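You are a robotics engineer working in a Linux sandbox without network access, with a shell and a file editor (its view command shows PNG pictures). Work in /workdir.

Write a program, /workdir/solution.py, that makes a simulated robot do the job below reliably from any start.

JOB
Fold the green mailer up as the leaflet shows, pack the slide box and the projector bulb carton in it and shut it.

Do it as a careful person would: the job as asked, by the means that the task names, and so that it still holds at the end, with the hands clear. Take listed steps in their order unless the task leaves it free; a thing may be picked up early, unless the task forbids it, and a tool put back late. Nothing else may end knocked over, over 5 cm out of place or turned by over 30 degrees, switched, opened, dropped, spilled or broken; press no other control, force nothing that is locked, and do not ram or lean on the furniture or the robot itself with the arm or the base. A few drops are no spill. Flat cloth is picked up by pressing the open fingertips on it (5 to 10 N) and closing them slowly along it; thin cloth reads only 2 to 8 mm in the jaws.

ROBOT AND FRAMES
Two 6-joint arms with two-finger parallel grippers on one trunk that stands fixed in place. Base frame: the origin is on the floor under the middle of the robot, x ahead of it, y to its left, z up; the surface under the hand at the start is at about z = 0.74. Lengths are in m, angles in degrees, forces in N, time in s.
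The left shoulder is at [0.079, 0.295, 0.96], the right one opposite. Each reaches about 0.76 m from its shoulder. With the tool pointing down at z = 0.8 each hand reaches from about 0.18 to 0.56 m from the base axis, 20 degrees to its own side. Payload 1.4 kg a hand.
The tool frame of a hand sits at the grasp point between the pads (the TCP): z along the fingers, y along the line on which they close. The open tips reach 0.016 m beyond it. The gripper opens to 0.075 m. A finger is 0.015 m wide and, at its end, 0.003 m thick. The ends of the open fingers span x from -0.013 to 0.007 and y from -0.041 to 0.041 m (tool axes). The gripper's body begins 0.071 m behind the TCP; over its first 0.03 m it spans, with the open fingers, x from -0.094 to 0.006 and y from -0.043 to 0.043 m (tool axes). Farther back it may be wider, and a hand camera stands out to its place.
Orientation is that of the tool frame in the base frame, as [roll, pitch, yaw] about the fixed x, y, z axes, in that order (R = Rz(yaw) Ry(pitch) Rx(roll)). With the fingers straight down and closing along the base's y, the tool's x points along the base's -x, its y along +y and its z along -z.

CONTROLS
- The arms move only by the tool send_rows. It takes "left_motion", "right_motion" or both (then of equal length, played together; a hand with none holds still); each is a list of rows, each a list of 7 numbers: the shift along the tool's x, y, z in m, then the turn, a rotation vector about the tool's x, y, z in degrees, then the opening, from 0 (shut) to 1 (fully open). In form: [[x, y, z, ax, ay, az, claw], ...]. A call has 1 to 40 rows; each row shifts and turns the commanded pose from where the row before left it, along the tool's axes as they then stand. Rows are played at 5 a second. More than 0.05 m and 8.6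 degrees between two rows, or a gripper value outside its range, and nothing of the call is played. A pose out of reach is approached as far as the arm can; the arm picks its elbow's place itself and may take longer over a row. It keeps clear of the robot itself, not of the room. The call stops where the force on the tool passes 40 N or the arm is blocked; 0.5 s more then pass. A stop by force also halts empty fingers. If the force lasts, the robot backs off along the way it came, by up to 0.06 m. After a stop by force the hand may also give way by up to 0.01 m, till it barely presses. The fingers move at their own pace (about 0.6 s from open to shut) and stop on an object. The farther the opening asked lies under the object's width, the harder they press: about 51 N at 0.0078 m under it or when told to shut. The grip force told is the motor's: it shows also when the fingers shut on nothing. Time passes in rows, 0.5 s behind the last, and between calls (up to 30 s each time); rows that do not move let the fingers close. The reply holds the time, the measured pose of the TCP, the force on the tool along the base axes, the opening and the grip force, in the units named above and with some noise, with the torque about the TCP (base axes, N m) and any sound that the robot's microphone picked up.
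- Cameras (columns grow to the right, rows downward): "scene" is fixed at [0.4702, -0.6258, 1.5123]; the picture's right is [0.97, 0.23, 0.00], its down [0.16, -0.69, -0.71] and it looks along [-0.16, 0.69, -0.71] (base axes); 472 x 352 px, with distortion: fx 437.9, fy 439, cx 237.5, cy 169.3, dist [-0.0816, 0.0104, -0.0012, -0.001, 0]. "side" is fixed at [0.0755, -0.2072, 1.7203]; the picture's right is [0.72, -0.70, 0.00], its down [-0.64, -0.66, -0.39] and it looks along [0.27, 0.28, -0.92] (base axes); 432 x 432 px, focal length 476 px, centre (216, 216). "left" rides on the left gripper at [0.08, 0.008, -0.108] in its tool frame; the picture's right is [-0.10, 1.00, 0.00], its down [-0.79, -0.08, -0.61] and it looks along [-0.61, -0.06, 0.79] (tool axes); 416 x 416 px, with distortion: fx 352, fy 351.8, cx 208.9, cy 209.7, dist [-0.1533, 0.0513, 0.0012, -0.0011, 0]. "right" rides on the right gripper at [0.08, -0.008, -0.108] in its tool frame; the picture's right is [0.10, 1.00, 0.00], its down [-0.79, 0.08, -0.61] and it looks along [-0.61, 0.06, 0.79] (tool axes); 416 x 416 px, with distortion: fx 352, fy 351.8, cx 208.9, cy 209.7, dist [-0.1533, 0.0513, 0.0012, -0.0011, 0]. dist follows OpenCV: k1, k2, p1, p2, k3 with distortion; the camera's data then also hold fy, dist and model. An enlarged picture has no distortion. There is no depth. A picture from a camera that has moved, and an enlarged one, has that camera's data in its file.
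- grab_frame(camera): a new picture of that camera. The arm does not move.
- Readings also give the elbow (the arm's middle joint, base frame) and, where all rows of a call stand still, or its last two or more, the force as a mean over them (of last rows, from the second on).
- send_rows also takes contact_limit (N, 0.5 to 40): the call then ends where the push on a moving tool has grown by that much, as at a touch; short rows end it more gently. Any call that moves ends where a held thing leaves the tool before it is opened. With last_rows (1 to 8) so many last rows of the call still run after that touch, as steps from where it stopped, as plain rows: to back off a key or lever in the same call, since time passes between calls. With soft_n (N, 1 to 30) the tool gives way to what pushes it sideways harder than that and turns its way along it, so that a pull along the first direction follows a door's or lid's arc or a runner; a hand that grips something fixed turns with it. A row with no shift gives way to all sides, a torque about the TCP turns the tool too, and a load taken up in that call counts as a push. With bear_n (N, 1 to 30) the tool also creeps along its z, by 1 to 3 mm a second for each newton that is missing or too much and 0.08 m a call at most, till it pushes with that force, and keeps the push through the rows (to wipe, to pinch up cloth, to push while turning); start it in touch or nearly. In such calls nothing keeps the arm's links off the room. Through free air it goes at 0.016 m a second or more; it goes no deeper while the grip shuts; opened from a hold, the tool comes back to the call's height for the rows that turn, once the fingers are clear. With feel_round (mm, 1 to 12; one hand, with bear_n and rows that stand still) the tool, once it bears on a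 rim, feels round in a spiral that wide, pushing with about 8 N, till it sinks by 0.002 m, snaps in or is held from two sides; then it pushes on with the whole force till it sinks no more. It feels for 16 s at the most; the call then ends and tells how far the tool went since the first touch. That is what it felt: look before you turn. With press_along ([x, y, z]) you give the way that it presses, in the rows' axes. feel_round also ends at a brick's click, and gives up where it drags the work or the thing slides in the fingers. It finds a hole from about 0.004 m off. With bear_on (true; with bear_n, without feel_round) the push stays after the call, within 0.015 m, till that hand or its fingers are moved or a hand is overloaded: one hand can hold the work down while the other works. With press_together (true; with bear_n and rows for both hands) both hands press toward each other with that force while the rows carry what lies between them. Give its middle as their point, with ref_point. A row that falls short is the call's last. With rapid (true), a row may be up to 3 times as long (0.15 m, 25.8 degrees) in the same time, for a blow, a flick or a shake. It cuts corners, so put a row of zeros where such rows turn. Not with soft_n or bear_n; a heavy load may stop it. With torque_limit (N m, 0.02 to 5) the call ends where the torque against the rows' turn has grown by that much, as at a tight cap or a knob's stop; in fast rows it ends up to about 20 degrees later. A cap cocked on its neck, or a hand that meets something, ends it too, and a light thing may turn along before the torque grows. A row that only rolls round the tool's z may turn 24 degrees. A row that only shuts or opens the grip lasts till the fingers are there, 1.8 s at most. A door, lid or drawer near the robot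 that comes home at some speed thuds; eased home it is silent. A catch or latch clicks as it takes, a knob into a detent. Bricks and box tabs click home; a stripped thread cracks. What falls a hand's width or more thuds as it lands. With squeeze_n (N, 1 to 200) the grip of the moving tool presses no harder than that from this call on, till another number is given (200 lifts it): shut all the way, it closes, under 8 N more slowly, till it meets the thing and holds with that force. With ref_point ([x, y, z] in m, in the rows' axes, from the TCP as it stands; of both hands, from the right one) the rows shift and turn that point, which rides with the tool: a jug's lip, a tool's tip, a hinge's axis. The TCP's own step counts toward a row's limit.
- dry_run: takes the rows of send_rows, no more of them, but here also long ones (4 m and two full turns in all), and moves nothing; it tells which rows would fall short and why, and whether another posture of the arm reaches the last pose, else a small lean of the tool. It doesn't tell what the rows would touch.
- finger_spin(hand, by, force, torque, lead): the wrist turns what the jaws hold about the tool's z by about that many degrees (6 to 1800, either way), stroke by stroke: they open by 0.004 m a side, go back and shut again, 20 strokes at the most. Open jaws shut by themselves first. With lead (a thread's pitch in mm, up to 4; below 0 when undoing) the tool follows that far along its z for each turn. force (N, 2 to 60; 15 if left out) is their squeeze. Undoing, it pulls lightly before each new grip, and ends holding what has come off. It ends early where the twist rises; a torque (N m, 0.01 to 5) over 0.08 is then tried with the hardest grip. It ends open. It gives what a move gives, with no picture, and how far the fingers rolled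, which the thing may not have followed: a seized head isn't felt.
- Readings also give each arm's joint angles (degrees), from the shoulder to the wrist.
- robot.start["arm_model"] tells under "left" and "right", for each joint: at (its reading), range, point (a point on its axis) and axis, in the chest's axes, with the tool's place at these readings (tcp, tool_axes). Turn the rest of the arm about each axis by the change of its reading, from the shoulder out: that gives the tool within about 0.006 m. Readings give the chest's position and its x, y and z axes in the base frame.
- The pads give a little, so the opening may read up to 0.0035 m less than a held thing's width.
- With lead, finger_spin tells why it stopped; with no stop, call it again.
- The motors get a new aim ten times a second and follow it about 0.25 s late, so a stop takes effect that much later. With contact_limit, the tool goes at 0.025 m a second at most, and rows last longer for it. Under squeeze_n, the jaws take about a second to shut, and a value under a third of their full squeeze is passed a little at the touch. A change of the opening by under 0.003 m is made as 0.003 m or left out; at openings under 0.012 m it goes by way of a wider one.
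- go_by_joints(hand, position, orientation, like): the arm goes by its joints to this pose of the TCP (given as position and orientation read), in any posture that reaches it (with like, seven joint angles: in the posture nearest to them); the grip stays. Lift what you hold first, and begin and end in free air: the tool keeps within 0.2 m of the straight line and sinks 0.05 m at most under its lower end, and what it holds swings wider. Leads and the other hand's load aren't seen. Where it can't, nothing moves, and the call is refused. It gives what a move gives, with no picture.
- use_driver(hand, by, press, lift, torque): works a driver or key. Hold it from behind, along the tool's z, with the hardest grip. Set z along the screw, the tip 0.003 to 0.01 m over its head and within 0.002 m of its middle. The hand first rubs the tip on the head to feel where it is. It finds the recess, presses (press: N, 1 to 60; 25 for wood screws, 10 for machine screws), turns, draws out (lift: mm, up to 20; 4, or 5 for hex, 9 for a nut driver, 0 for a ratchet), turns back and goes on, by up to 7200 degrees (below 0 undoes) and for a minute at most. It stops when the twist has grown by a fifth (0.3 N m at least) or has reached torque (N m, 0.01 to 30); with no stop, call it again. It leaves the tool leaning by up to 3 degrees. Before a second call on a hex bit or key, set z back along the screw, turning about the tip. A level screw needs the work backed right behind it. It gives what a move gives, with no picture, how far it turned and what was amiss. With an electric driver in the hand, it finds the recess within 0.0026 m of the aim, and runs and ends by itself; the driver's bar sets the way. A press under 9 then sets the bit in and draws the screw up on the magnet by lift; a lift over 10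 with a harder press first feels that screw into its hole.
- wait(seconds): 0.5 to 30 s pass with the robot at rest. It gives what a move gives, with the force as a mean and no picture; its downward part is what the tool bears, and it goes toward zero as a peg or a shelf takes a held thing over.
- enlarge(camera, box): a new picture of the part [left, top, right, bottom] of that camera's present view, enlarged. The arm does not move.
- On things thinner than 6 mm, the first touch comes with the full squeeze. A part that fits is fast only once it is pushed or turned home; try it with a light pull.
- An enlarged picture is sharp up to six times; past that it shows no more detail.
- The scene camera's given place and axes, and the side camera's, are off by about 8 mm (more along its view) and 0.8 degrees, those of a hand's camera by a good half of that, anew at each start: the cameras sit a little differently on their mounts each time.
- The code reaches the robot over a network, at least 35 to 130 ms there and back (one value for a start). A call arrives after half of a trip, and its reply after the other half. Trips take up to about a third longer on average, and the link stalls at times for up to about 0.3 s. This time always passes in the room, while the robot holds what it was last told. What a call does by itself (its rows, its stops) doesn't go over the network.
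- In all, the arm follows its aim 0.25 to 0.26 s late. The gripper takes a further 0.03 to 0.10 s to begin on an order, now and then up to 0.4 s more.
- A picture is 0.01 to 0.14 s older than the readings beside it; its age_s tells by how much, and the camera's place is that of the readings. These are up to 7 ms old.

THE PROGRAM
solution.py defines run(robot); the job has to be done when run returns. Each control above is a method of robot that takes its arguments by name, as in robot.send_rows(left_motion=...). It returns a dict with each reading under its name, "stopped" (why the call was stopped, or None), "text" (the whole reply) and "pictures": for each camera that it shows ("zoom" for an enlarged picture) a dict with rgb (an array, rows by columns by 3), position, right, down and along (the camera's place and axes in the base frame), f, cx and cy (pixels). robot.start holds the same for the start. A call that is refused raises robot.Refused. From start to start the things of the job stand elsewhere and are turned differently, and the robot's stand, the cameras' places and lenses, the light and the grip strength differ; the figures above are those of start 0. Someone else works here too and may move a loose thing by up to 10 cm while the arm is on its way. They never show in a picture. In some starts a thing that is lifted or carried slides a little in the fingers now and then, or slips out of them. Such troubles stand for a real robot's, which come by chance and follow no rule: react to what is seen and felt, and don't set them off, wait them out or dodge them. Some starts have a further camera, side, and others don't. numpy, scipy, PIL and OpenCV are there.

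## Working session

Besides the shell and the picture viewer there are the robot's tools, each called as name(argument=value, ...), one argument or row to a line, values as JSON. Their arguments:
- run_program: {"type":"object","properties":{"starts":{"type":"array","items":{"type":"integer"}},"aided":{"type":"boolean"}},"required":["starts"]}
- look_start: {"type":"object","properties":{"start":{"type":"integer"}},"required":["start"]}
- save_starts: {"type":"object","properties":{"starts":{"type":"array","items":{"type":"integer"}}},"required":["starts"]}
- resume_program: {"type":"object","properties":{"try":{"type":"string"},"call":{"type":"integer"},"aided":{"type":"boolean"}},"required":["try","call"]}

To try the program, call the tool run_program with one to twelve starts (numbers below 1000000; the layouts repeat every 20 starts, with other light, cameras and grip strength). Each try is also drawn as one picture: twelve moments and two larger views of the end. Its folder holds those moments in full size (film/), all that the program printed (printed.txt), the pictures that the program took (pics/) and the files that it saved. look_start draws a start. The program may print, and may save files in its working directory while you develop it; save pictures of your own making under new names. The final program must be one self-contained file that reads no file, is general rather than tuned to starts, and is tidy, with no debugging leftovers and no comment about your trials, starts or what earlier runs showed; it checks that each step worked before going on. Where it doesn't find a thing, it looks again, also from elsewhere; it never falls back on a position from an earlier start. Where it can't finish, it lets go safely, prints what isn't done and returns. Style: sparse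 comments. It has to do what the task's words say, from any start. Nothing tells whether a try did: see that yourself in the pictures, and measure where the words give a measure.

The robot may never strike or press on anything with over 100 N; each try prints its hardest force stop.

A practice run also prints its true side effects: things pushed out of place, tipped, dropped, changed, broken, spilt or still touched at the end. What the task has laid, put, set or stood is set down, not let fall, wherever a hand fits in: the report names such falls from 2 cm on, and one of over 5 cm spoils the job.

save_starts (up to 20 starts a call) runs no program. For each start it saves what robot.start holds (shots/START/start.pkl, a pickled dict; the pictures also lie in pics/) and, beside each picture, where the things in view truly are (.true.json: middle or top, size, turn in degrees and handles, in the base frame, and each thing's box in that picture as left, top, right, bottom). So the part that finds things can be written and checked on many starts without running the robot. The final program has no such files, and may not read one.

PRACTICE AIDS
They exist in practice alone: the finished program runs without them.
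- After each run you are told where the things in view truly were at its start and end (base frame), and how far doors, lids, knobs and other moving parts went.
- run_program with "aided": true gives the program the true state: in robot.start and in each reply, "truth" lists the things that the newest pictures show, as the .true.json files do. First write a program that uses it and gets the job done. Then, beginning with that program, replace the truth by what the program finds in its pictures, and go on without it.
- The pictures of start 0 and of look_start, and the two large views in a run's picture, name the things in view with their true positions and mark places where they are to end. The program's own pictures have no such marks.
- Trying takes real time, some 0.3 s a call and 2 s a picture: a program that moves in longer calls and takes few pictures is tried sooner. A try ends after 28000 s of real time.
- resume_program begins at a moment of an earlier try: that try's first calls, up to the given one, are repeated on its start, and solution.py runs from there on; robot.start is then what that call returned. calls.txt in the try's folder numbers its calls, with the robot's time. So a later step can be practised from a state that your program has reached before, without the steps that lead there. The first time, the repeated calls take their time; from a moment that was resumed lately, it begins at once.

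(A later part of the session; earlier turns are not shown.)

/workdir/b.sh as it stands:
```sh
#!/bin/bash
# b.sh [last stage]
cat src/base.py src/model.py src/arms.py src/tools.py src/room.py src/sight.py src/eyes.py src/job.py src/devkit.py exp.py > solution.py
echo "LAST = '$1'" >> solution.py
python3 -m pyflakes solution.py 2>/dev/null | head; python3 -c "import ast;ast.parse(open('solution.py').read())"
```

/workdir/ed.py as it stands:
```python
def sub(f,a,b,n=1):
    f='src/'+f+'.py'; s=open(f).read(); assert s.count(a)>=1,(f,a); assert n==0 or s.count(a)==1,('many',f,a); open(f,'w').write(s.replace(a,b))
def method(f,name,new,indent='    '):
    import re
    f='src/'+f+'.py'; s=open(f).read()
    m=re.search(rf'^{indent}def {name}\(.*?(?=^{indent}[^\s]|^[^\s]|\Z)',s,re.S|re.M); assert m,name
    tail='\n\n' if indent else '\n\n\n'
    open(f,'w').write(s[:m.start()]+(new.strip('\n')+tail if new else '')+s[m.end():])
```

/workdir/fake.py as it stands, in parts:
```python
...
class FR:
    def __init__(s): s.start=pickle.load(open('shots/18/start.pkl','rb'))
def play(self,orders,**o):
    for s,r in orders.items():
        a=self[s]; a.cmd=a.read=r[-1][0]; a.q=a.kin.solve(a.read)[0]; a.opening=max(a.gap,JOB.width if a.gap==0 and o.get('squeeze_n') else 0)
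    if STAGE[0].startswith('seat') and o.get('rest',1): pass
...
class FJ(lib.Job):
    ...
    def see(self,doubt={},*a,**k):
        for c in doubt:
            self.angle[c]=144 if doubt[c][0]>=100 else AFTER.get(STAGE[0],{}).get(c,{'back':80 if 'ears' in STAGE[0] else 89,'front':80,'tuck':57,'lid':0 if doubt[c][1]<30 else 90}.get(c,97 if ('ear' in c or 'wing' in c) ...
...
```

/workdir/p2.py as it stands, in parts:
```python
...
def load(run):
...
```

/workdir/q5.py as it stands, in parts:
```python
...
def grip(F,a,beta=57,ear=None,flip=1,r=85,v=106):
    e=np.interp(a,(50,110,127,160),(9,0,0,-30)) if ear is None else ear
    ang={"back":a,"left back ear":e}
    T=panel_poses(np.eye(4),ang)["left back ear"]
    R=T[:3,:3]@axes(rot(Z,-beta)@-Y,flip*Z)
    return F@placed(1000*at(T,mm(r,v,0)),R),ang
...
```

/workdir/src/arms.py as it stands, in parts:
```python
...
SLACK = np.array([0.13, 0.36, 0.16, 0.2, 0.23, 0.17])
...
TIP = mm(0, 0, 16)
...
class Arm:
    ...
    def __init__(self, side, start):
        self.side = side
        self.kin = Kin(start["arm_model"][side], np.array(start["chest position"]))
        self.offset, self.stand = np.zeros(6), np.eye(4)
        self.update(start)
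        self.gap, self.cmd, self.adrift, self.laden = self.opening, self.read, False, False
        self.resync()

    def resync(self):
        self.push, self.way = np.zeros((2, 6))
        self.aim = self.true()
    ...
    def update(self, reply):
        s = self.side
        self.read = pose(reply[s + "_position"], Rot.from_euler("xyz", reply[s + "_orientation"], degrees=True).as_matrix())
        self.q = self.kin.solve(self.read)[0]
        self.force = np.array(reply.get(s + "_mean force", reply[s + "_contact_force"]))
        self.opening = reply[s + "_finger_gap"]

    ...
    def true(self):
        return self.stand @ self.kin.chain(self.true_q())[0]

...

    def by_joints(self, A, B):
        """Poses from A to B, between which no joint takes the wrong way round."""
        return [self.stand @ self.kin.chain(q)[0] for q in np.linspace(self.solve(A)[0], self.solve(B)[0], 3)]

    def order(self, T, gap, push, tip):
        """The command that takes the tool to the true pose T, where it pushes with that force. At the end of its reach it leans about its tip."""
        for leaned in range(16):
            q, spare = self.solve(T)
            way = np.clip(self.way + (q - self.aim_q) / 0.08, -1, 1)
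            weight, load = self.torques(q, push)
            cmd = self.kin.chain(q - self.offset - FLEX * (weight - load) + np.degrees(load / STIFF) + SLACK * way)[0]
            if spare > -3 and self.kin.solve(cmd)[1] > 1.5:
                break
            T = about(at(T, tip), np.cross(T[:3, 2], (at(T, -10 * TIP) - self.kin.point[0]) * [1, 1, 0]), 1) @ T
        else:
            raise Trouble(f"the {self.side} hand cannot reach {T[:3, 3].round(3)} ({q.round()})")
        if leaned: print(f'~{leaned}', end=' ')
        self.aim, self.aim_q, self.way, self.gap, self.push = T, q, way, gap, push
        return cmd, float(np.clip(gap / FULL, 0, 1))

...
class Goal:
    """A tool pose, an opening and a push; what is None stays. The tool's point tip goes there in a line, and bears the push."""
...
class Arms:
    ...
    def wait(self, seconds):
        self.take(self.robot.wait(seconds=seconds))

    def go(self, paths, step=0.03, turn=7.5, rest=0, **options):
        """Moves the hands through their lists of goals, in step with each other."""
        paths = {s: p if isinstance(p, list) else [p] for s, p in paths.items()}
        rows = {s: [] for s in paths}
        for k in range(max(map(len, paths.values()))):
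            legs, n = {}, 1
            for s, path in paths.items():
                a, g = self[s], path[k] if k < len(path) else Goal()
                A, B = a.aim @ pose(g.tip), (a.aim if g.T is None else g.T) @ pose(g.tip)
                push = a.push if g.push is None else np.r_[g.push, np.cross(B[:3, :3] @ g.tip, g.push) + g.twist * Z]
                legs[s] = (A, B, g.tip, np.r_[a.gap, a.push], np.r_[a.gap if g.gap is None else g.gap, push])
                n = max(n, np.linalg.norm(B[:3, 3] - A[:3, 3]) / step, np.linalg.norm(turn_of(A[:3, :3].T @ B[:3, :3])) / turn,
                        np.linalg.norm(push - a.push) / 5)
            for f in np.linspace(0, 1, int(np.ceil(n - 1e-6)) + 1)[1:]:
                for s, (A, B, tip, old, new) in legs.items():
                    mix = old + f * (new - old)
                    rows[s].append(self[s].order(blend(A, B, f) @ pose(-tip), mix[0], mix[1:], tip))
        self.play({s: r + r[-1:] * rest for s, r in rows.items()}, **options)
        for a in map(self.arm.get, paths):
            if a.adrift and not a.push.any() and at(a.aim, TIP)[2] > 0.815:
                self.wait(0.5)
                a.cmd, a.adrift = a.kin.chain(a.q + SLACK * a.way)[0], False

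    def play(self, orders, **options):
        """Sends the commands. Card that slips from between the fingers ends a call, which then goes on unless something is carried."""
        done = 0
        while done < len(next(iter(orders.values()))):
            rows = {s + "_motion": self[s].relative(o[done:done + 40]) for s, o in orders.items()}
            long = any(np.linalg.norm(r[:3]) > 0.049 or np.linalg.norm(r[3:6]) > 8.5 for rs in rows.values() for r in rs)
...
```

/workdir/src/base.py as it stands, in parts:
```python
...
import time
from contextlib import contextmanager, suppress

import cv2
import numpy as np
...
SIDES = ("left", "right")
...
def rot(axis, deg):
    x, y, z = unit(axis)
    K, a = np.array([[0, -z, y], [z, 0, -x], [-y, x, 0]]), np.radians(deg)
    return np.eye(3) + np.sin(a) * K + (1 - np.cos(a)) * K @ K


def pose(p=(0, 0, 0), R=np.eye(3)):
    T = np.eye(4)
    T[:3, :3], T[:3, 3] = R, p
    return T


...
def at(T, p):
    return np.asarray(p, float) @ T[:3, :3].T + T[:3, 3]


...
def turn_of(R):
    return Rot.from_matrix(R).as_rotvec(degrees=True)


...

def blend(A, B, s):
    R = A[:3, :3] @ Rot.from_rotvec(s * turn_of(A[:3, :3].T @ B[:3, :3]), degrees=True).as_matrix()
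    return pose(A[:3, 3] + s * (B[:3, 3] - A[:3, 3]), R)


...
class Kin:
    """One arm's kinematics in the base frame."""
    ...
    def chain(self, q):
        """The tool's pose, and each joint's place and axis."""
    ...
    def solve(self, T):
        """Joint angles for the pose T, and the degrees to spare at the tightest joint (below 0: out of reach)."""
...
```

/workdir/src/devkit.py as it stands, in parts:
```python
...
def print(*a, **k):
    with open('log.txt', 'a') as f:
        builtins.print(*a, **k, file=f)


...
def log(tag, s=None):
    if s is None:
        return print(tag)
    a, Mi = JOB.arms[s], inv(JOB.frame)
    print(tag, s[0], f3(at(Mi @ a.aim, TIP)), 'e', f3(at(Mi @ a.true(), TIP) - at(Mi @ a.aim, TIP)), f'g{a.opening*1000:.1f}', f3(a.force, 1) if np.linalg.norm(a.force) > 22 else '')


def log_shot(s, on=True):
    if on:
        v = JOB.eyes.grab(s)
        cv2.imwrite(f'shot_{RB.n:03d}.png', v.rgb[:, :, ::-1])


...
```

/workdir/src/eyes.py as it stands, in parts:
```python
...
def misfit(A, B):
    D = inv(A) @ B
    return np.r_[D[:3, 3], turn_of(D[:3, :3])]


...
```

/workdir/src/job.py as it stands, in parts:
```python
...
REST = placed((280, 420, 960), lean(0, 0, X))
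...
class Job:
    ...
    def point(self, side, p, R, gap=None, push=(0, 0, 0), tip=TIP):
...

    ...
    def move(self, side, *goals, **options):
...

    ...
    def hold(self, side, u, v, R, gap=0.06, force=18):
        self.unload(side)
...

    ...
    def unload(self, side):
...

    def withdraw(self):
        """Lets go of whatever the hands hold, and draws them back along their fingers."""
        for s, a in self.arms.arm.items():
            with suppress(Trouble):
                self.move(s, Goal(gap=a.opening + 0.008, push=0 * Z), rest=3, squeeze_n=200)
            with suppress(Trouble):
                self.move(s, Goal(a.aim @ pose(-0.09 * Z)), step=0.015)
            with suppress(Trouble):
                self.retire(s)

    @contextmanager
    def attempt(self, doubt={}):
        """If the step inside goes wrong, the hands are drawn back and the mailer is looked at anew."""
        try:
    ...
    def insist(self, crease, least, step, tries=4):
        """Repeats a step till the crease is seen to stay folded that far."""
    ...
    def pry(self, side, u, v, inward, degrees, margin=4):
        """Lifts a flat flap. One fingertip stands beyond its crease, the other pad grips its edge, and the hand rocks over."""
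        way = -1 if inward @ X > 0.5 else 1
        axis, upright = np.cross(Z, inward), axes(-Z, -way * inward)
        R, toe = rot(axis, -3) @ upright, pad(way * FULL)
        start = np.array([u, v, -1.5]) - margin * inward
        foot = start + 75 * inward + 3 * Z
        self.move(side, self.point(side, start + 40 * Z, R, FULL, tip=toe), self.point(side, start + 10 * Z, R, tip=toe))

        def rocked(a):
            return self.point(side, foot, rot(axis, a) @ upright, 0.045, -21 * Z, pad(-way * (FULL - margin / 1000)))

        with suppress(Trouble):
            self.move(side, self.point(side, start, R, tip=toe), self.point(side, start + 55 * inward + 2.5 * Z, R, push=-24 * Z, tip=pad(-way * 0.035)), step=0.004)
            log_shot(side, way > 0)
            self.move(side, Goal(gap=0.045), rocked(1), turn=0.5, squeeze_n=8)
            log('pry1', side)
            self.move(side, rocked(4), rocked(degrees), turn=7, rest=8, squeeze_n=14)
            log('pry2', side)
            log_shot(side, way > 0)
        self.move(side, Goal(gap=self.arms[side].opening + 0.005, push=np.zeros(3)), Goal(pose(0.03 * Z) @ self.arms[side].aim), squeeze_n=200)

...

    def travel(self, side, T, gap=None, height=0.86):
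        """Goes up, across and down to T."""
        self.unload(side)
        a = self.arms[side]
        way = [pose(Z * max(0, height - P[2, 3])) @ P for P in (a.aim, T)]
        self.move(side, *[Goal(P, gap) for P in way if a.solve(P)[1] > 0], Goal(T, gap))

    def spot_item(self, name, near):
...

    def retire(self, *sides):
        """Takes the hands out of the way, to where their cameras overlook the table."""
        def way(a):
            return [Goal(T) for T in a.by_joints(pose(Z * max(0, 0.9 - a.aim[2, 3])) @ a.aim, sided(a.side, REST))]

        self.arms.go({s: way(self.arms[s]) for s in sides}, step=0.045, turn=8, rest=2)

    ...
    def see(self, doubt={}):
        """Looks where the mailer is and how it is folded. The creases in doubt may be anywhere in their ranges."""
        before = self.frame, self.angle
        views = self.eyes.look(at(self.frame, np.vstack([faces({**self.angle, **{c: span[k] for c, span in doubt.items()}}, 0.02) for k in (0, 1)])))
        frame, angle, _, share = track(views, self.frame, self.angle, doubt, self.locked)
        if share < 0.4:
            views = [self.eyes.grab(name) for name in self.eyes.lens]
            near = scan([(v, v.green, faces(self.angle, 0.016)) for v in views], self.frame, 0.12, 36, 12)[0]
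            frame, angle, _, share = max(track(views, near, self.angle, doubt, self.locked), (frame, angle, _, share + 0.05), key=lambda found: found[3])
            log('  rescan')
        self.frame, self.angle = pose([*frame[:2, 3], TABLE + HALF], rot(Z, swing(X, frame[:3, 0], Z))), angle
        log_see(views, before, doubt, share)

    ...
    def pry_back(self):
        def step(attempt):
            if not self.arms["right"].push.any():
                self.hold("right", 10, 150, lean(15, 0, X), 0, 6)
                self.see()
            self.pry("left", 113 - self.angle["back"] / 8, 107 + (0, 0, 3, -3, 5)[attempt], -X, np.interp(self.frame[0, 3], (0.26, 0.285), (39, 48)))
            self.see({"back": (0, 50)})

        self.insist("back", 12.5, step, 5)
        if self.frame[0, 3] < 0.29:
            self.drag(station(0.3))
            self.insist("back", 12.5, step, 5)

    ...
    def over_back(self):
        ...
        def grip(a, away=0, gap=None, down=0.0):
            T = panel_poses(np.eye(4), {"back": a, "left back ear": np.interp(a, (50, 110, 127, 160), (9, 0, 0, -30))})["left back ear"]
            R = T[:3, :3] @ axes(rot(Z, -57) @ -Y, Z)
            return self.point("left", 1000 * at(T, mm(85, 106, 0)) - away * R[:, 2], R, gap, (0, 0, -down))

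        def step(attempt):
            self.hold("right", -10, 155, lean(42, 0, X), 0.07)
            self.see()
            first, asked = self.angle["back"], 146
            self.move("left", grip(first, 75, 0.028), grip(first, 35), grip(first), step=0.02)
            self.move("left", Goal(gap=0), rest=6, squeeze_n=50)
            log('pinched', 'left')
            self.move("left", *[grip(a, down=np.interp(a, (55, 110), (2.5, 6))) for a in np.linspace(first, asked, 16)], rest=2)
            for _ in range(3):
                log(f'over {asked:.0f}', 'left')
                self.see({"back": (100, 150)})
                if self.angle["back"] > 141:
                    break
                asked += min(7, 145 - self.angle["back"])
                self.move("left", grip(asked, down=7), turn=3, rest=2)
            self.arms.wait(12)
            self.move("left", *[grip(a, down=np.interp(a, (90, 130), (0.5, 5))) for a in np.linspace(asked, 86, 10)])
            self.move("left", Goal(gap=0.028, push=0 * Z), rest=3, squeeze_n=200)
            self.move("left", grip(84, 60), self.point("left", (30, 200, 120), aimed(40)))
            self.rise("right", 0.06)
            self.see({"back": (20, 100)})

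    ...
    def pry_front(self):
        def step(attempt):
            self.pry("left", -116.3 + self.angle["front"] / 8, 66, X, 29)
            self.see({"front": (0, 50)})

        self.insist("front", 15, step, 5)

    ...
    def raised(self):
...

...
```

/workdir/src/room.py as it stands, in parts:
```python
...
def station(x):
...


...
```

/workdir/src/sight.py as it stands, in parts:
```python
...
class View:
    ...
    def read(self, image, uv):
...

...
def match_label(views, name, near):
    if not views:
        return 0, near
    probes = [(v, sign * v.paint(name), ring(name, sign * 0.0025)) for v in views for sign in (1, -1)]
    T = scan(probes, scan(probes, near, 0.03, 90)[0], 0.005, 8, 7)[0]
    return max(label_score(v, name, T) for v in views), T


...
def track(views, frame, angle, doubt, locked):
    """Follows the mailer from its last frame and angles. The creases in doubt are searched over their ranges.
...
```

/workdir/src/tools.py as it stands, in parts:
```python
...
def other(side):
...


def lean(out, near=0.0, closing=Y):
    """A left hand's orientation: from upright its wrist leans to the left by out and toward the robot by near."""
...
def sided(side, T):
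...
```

View /workdir/v/a.png

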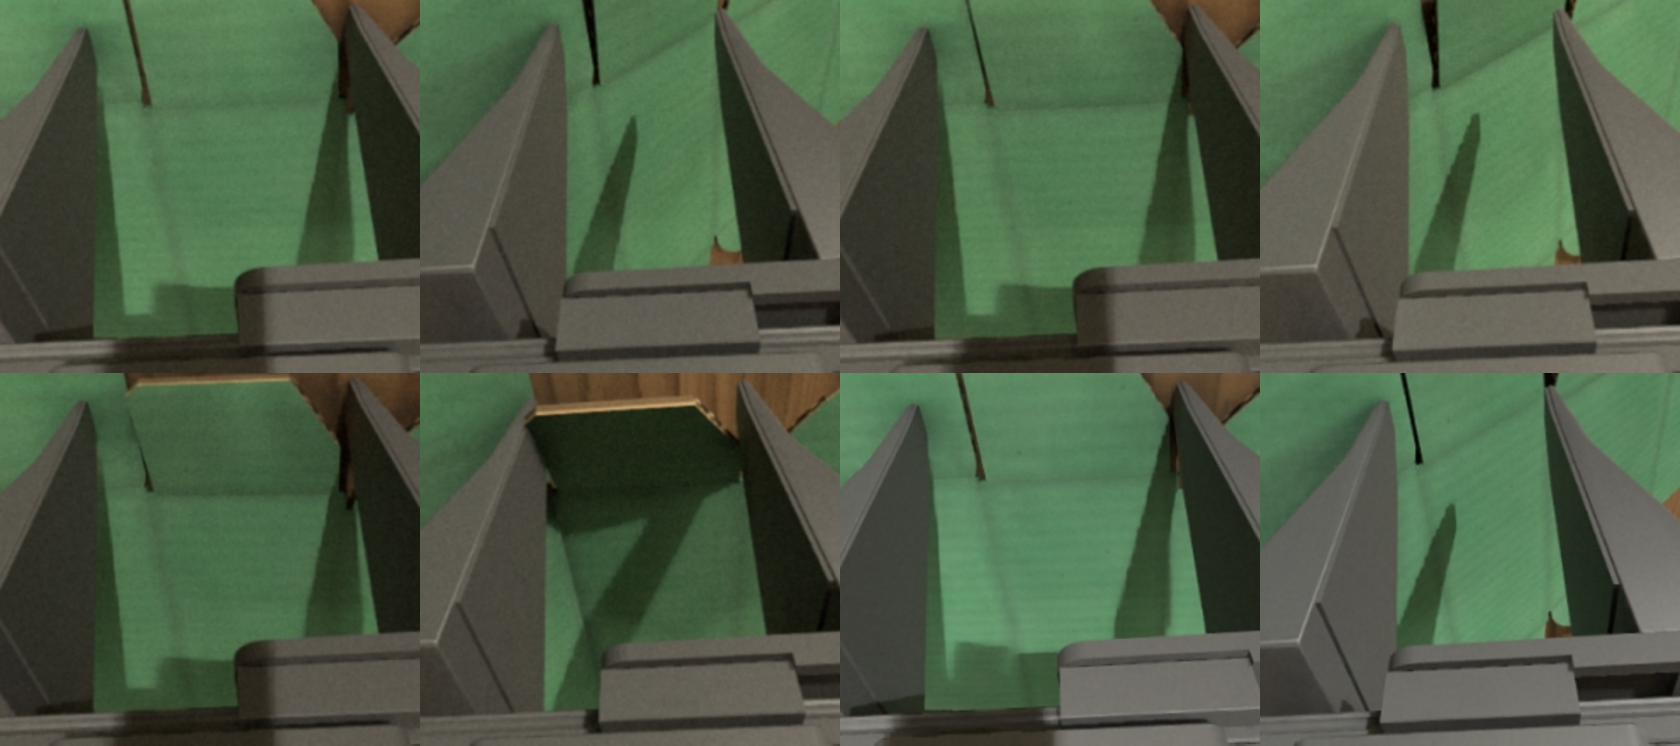

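```bash
cd /workdir && python3 - <<'E'
import pickle
exec(open('src/base.py').read())
st=pickle.load(open('shots/18/start.pkl','rb'))
for s in SIDES:
    k=Kin(st['arm_model'][s],np.array(st['chest position'])); print(k.axis[5]@k.tool[:3,2])
from ed import *
sub('base','''def blend(A, B, s):
    R = A[:3, :3] @ Rot.from_rotvec(s * turn_of(A[:3, :3].T @ B[:3, :3]), degrees=True).as_matrix()
    return pose(A[:3, 3] + s * (B[:3, 3] - A[:3, 3]), R)
''','''def blend(A, B, s, roll=0.0):
    """The pose at the share s of the way from A to B, which includes that roll about z."""
    R = A[:3, :3] @ Rot.from_rotvec(s * turn_of(A[:3, :3].T @ B[:3, :3] @ rot(Z, -roll)), degrees=True).as_matrix()
    return pose(A[:3, 3] + s * (B[:3, 3] - A[:3, 3]), R @ rot(Z, s * roll))
''')
method('arms','by_joints','')
method('arms','go','''
    def go(self, paths, step=0.03, turn=7.5, rest=0, **options):
        """Moves the hands through their lists of goals, in step with each other."""
        paths = {s: p if isinstance(p, list) else [p] for s, p in paths.items()}
        plans = {s: copy(self[s]) for s in paths}
        rows = {s: [] for s in paths}
        for k in range(max(map(len, paths.values()))):
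            legs, n = {}, 1
            for s, path in paths.items():
                a, g = plans[s], path[k] if k < len(path) else Goal()
                T = a.aim if g.T is None else g.T
                A, B, roll = a.aim @ pose(g.tip), T @ pose(g.tip), a.long_roll(T)
                push = a.push if g.push is None else np.r_[g.push, np.cross(B[:3, :3] @ g.tip, g.push) + g.twist * Z]
                legs[s] = (A, B, roll, g.tip, np.r_[a.gap, a.push], np.r_[a.gap if g.gap is None else g.gap, push])
                n = max(n, np.linalg.norm(B[:3, 3] - A[:3, 3]) / step, np.linalg.norm(push - a.push) / 5,
                        50 * np.linalg.norm(turn_of(A[:3, :3].T @ blend(A, B, 0.02, roll)[:3, :3])) / turn)
            for f in np.linspace(0, 1, int(np.ceil(n - 1e-6)) + 1)[1:]:
                for s, (A, B, roll, tip, old, new) in legs.items():
                    mix = old + f * (new - old)
                    rows[s].append(plans[s].order(blend(A, B, f, roll) @ pose(-tip), mix[0], mix[1:], tip))
        for s in paths:
            vars(self[s]).update(vars(plans[s]))
        self.play({s: r + r[-1:] * rest for s, r in rows.items()}, **options)
        for a in map(self.arm.get, paths):
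            if a.adrift and not a.push.any() and at(a.aim, TIP)[2] > 0.815:
                self.wait(0.5)
                a.cmd, a.adrift = a.kin.chain(a.q + SLACK * a.way)[0], False
''')
sub('arms','''    def order(self, T, gap, push, tip):''','''    def long_roll(self, T):
        """The wrist's roll on the way to T, where it is so long that the shortest turn might go the wrong way round."""
        roll = (self.solve(T)[0] - self.aim_q)[5] * (self.kin.axis[5] @ self.kin.tool[:3, 2])
        return roll if abs(roll) > 130 else 0.0

    def order(self, T, gap, push, tip):''')
sub('arms','''        self.aim, self.aim_q, self.way, self.gap, self.push = T, q, way, gap, push
''','''        self.trail = self.trail + [T] if push.any() else [T]
        self.aim, self.aim_q, self.way, self.gap, self.push = T, q, way, gap, push
''')
sub('arms','''        self.resync()

    def resync(self):''','''        self.resync()
        self.trail = [self.aim]

    def resync(self):''')
sub('base','from contextlib import contextmanager, suppress\n','from contextlib import contextmanager, suppress\nfrom copy import copy\n')
method('job','retire','''
    def retire(self, *sides):
        """Takes the hands out of the way, to where their cameras overlook the table."""
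        self.arms.go({s: [Goal(T) for T in (*self.arms[s].raised(self.arms[s].aim, 0.9), sided(s, REST))] for s in sides}, step=0.045, turn=8, rest=2)
''')
sub('arms','''    def long_roll(self, T):''','''    def raised(self, T, height):
        """T lifted to that height, or as near it as the arm reaches: a list of one pose or none."""
        lifts = np.arange(height - T[2, 3], 0, -0.02)
        return [P for P in (pose(Z * lift) @ T for lift in lifts) if self.solve(P)[1] > 4][:1]

    def long_roll(self, T):''')
method('job','travel','''
    def travel(self, side, T, gap=None, height=0.86):
        """Goes up, across and down to T."""
        self.unload(side)
        a = self.arms[side]
        self.move(side, *[Goal(P, gap) for P in (*a.raised(a.aim, height), *a.raised(T, height), T)])
''')
method('job','withdraw','''
    def withdraw(self):
        """Lets go of whatever the hands hold or push, and takes them back the way they came."""
        for s, a in self.arms.arm.items():
            here = np.argmin([np.linalg.norm(misfit(T, a.true()) * np.repeat((1, 0.002), 3)) for T in a.trail])
            with suppress(Trouble):
                self.move(s, *[Goal(T, push=0 * Z) for T in a.trail[here::-1]])
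            with suppress(Trouble):
                self.move(s, Goal(gap=a.opening + 0.008, push=0 * Z), rest=3, squeeze_n=200)
                self.move(s, Goal(a.aim @ pose(-0.06 * Z)), step=0.015)
            with suppress(Trouble):
                self.retire(s)
''')
sub('job','''        frame, angle, _, share = track(views, self.frame, self.angle, doubt, self.locked)
''','''        if not views:
            return
        frame, angle, _, share = track(views, self.frame, self.angle, doubt, self.locked)
''')
sub('job','107 + (0, 0, 3, -3, 5)[attempt]','(109, 110, 107, 112)[attempt % 4]')
sub('job','self.insist("back", 12.5, step, 5)','self.insist("back", 12.5, step, 7)',0)
sub('job','self.insist("front", 15, step, 5)','self.insist("front", 15, step, 7)')
sub('job','-21 * Z','-23 * Z')
sub('job','np.interp(a, (50, 110, 127, 160), (9, 0, 0, -30))','np.interp(a, (44, 56, 127, 160), (7, 2, 0, -30))')
sub('job','''            self.hold("right", -10, 155, lean(42, 0, X), 0.07)
            self.see()
            first, asked = self.angle["back"], 146
            self.move("left", grip(first, 75, 0.028), grip(first, 35), grip(first), step=0.02)
            self.move("left", Goal(gap=0), rest=6, squeeze_n=50)
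            log('pinched', 'left')
            self.move("left", *[grip(a, down=np.interp(a, (55, 110), (2.5, 6))) for a in np.linspace(first, asked, 16)], rest=2)
''','''            first, asked = self.angle["back"], 146
            self.move("right", self.point("right", (-10, 170, 70), lean(42, 0, X), 0.07))
            self.move("left", grip(first, 75, 0.028), grip(first, 35), grip(first), step=0.02)
            self.move("left", Goal(gap=0), rest=6, squeeze_n=50)
            log('pinched', 'left')
            self.frame, self.angle["back"] = station(0.34) @ pose(R=rot(Z, -2)), max(first, 62)
            self.move("left", grip(self.angle["back"], down=0.3), step=0.008, turn=3, rest=2)
            self.see()
            self.hold("right", -10, 155, lean(42, 0, X), 0.07)
            self.move("left", *[grip(a, down=np.interp(a, (55, 110), (2.5, 6))) for a in np.linspace(self.angle["back"], asked, 15)], rest=2)
''')
E
python3 fake.py; ./b.sh shift
```

```text
-0.9999999999381658
0.9999999998626063
2020
0.27 raise_back 128 spare 7 lean 0 plate 55
0.27 over_back 98 spare 8 lean 0 plate 52
0.27 fold_front 79 spare 4 lean 0 plate 8
0.27 upright 64 spare 2 lean 1 plate 85
0.27 tuck 99 spare 8 lean 0 plate 96
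0.27 wing1 86 spare 2 lean 3 plate 77
0.27 wing2 123 spare 2 lean 3 plate 75
1980
0.305 raise_back 134 spare 7 lean 0 plate 60
0.305 over_back 97 spare 7 lean 0 plate 52
0.305 fold_front 79 spare 4 lean 0 plate 8
0.305 upright 64 spare 2 lean 1 plate 85
0.305 tuck 99 spare 8 lean 0 plate 96
0.305 wing1 86 spare 2 lean 3 plate 77
0.305 wing2 123 spare 2 lean 3 plate 75
[(0, 'survey'), (1, 'square'), (2, 'pry_back'), (3, 'raise_back'), (4, 'over_back'), (5, 'shift'), (6, 'pry_front'), (7, 'fold_front'), (8, 'left_ears'), (9, 'right_ears'), (10, 'upright'), (11, 'raised'), (12, 'rolled'), (13, 'seat_right'), (14, 'raised_left'), (15, 'rolled_left'), (16, 'seat_left'), (17, 'pack'), (18, 'place'), (19, 'tuck'), (20, 'wing1'), (21, 'wing2'), (22, 'shut'), (23, 'shut2')]
```

```bash
cd /workdir && sed -i "s/cv2.imwrite(f'shot_{RB.n:03d}.png', v.rgb\[:, :, ::-1\])/cv2.imwrite(f'shot_{RB.n:03d}.png', np.uint8(v.rgb[:, :, ::-1].clip(0, 255)))/" src/devkit.py && python3 - <<'E'
from ed import *
sub('job','            log_shot(side, way > 0)\n','',0)
E
./b.sh
```

```text
(no output)
```

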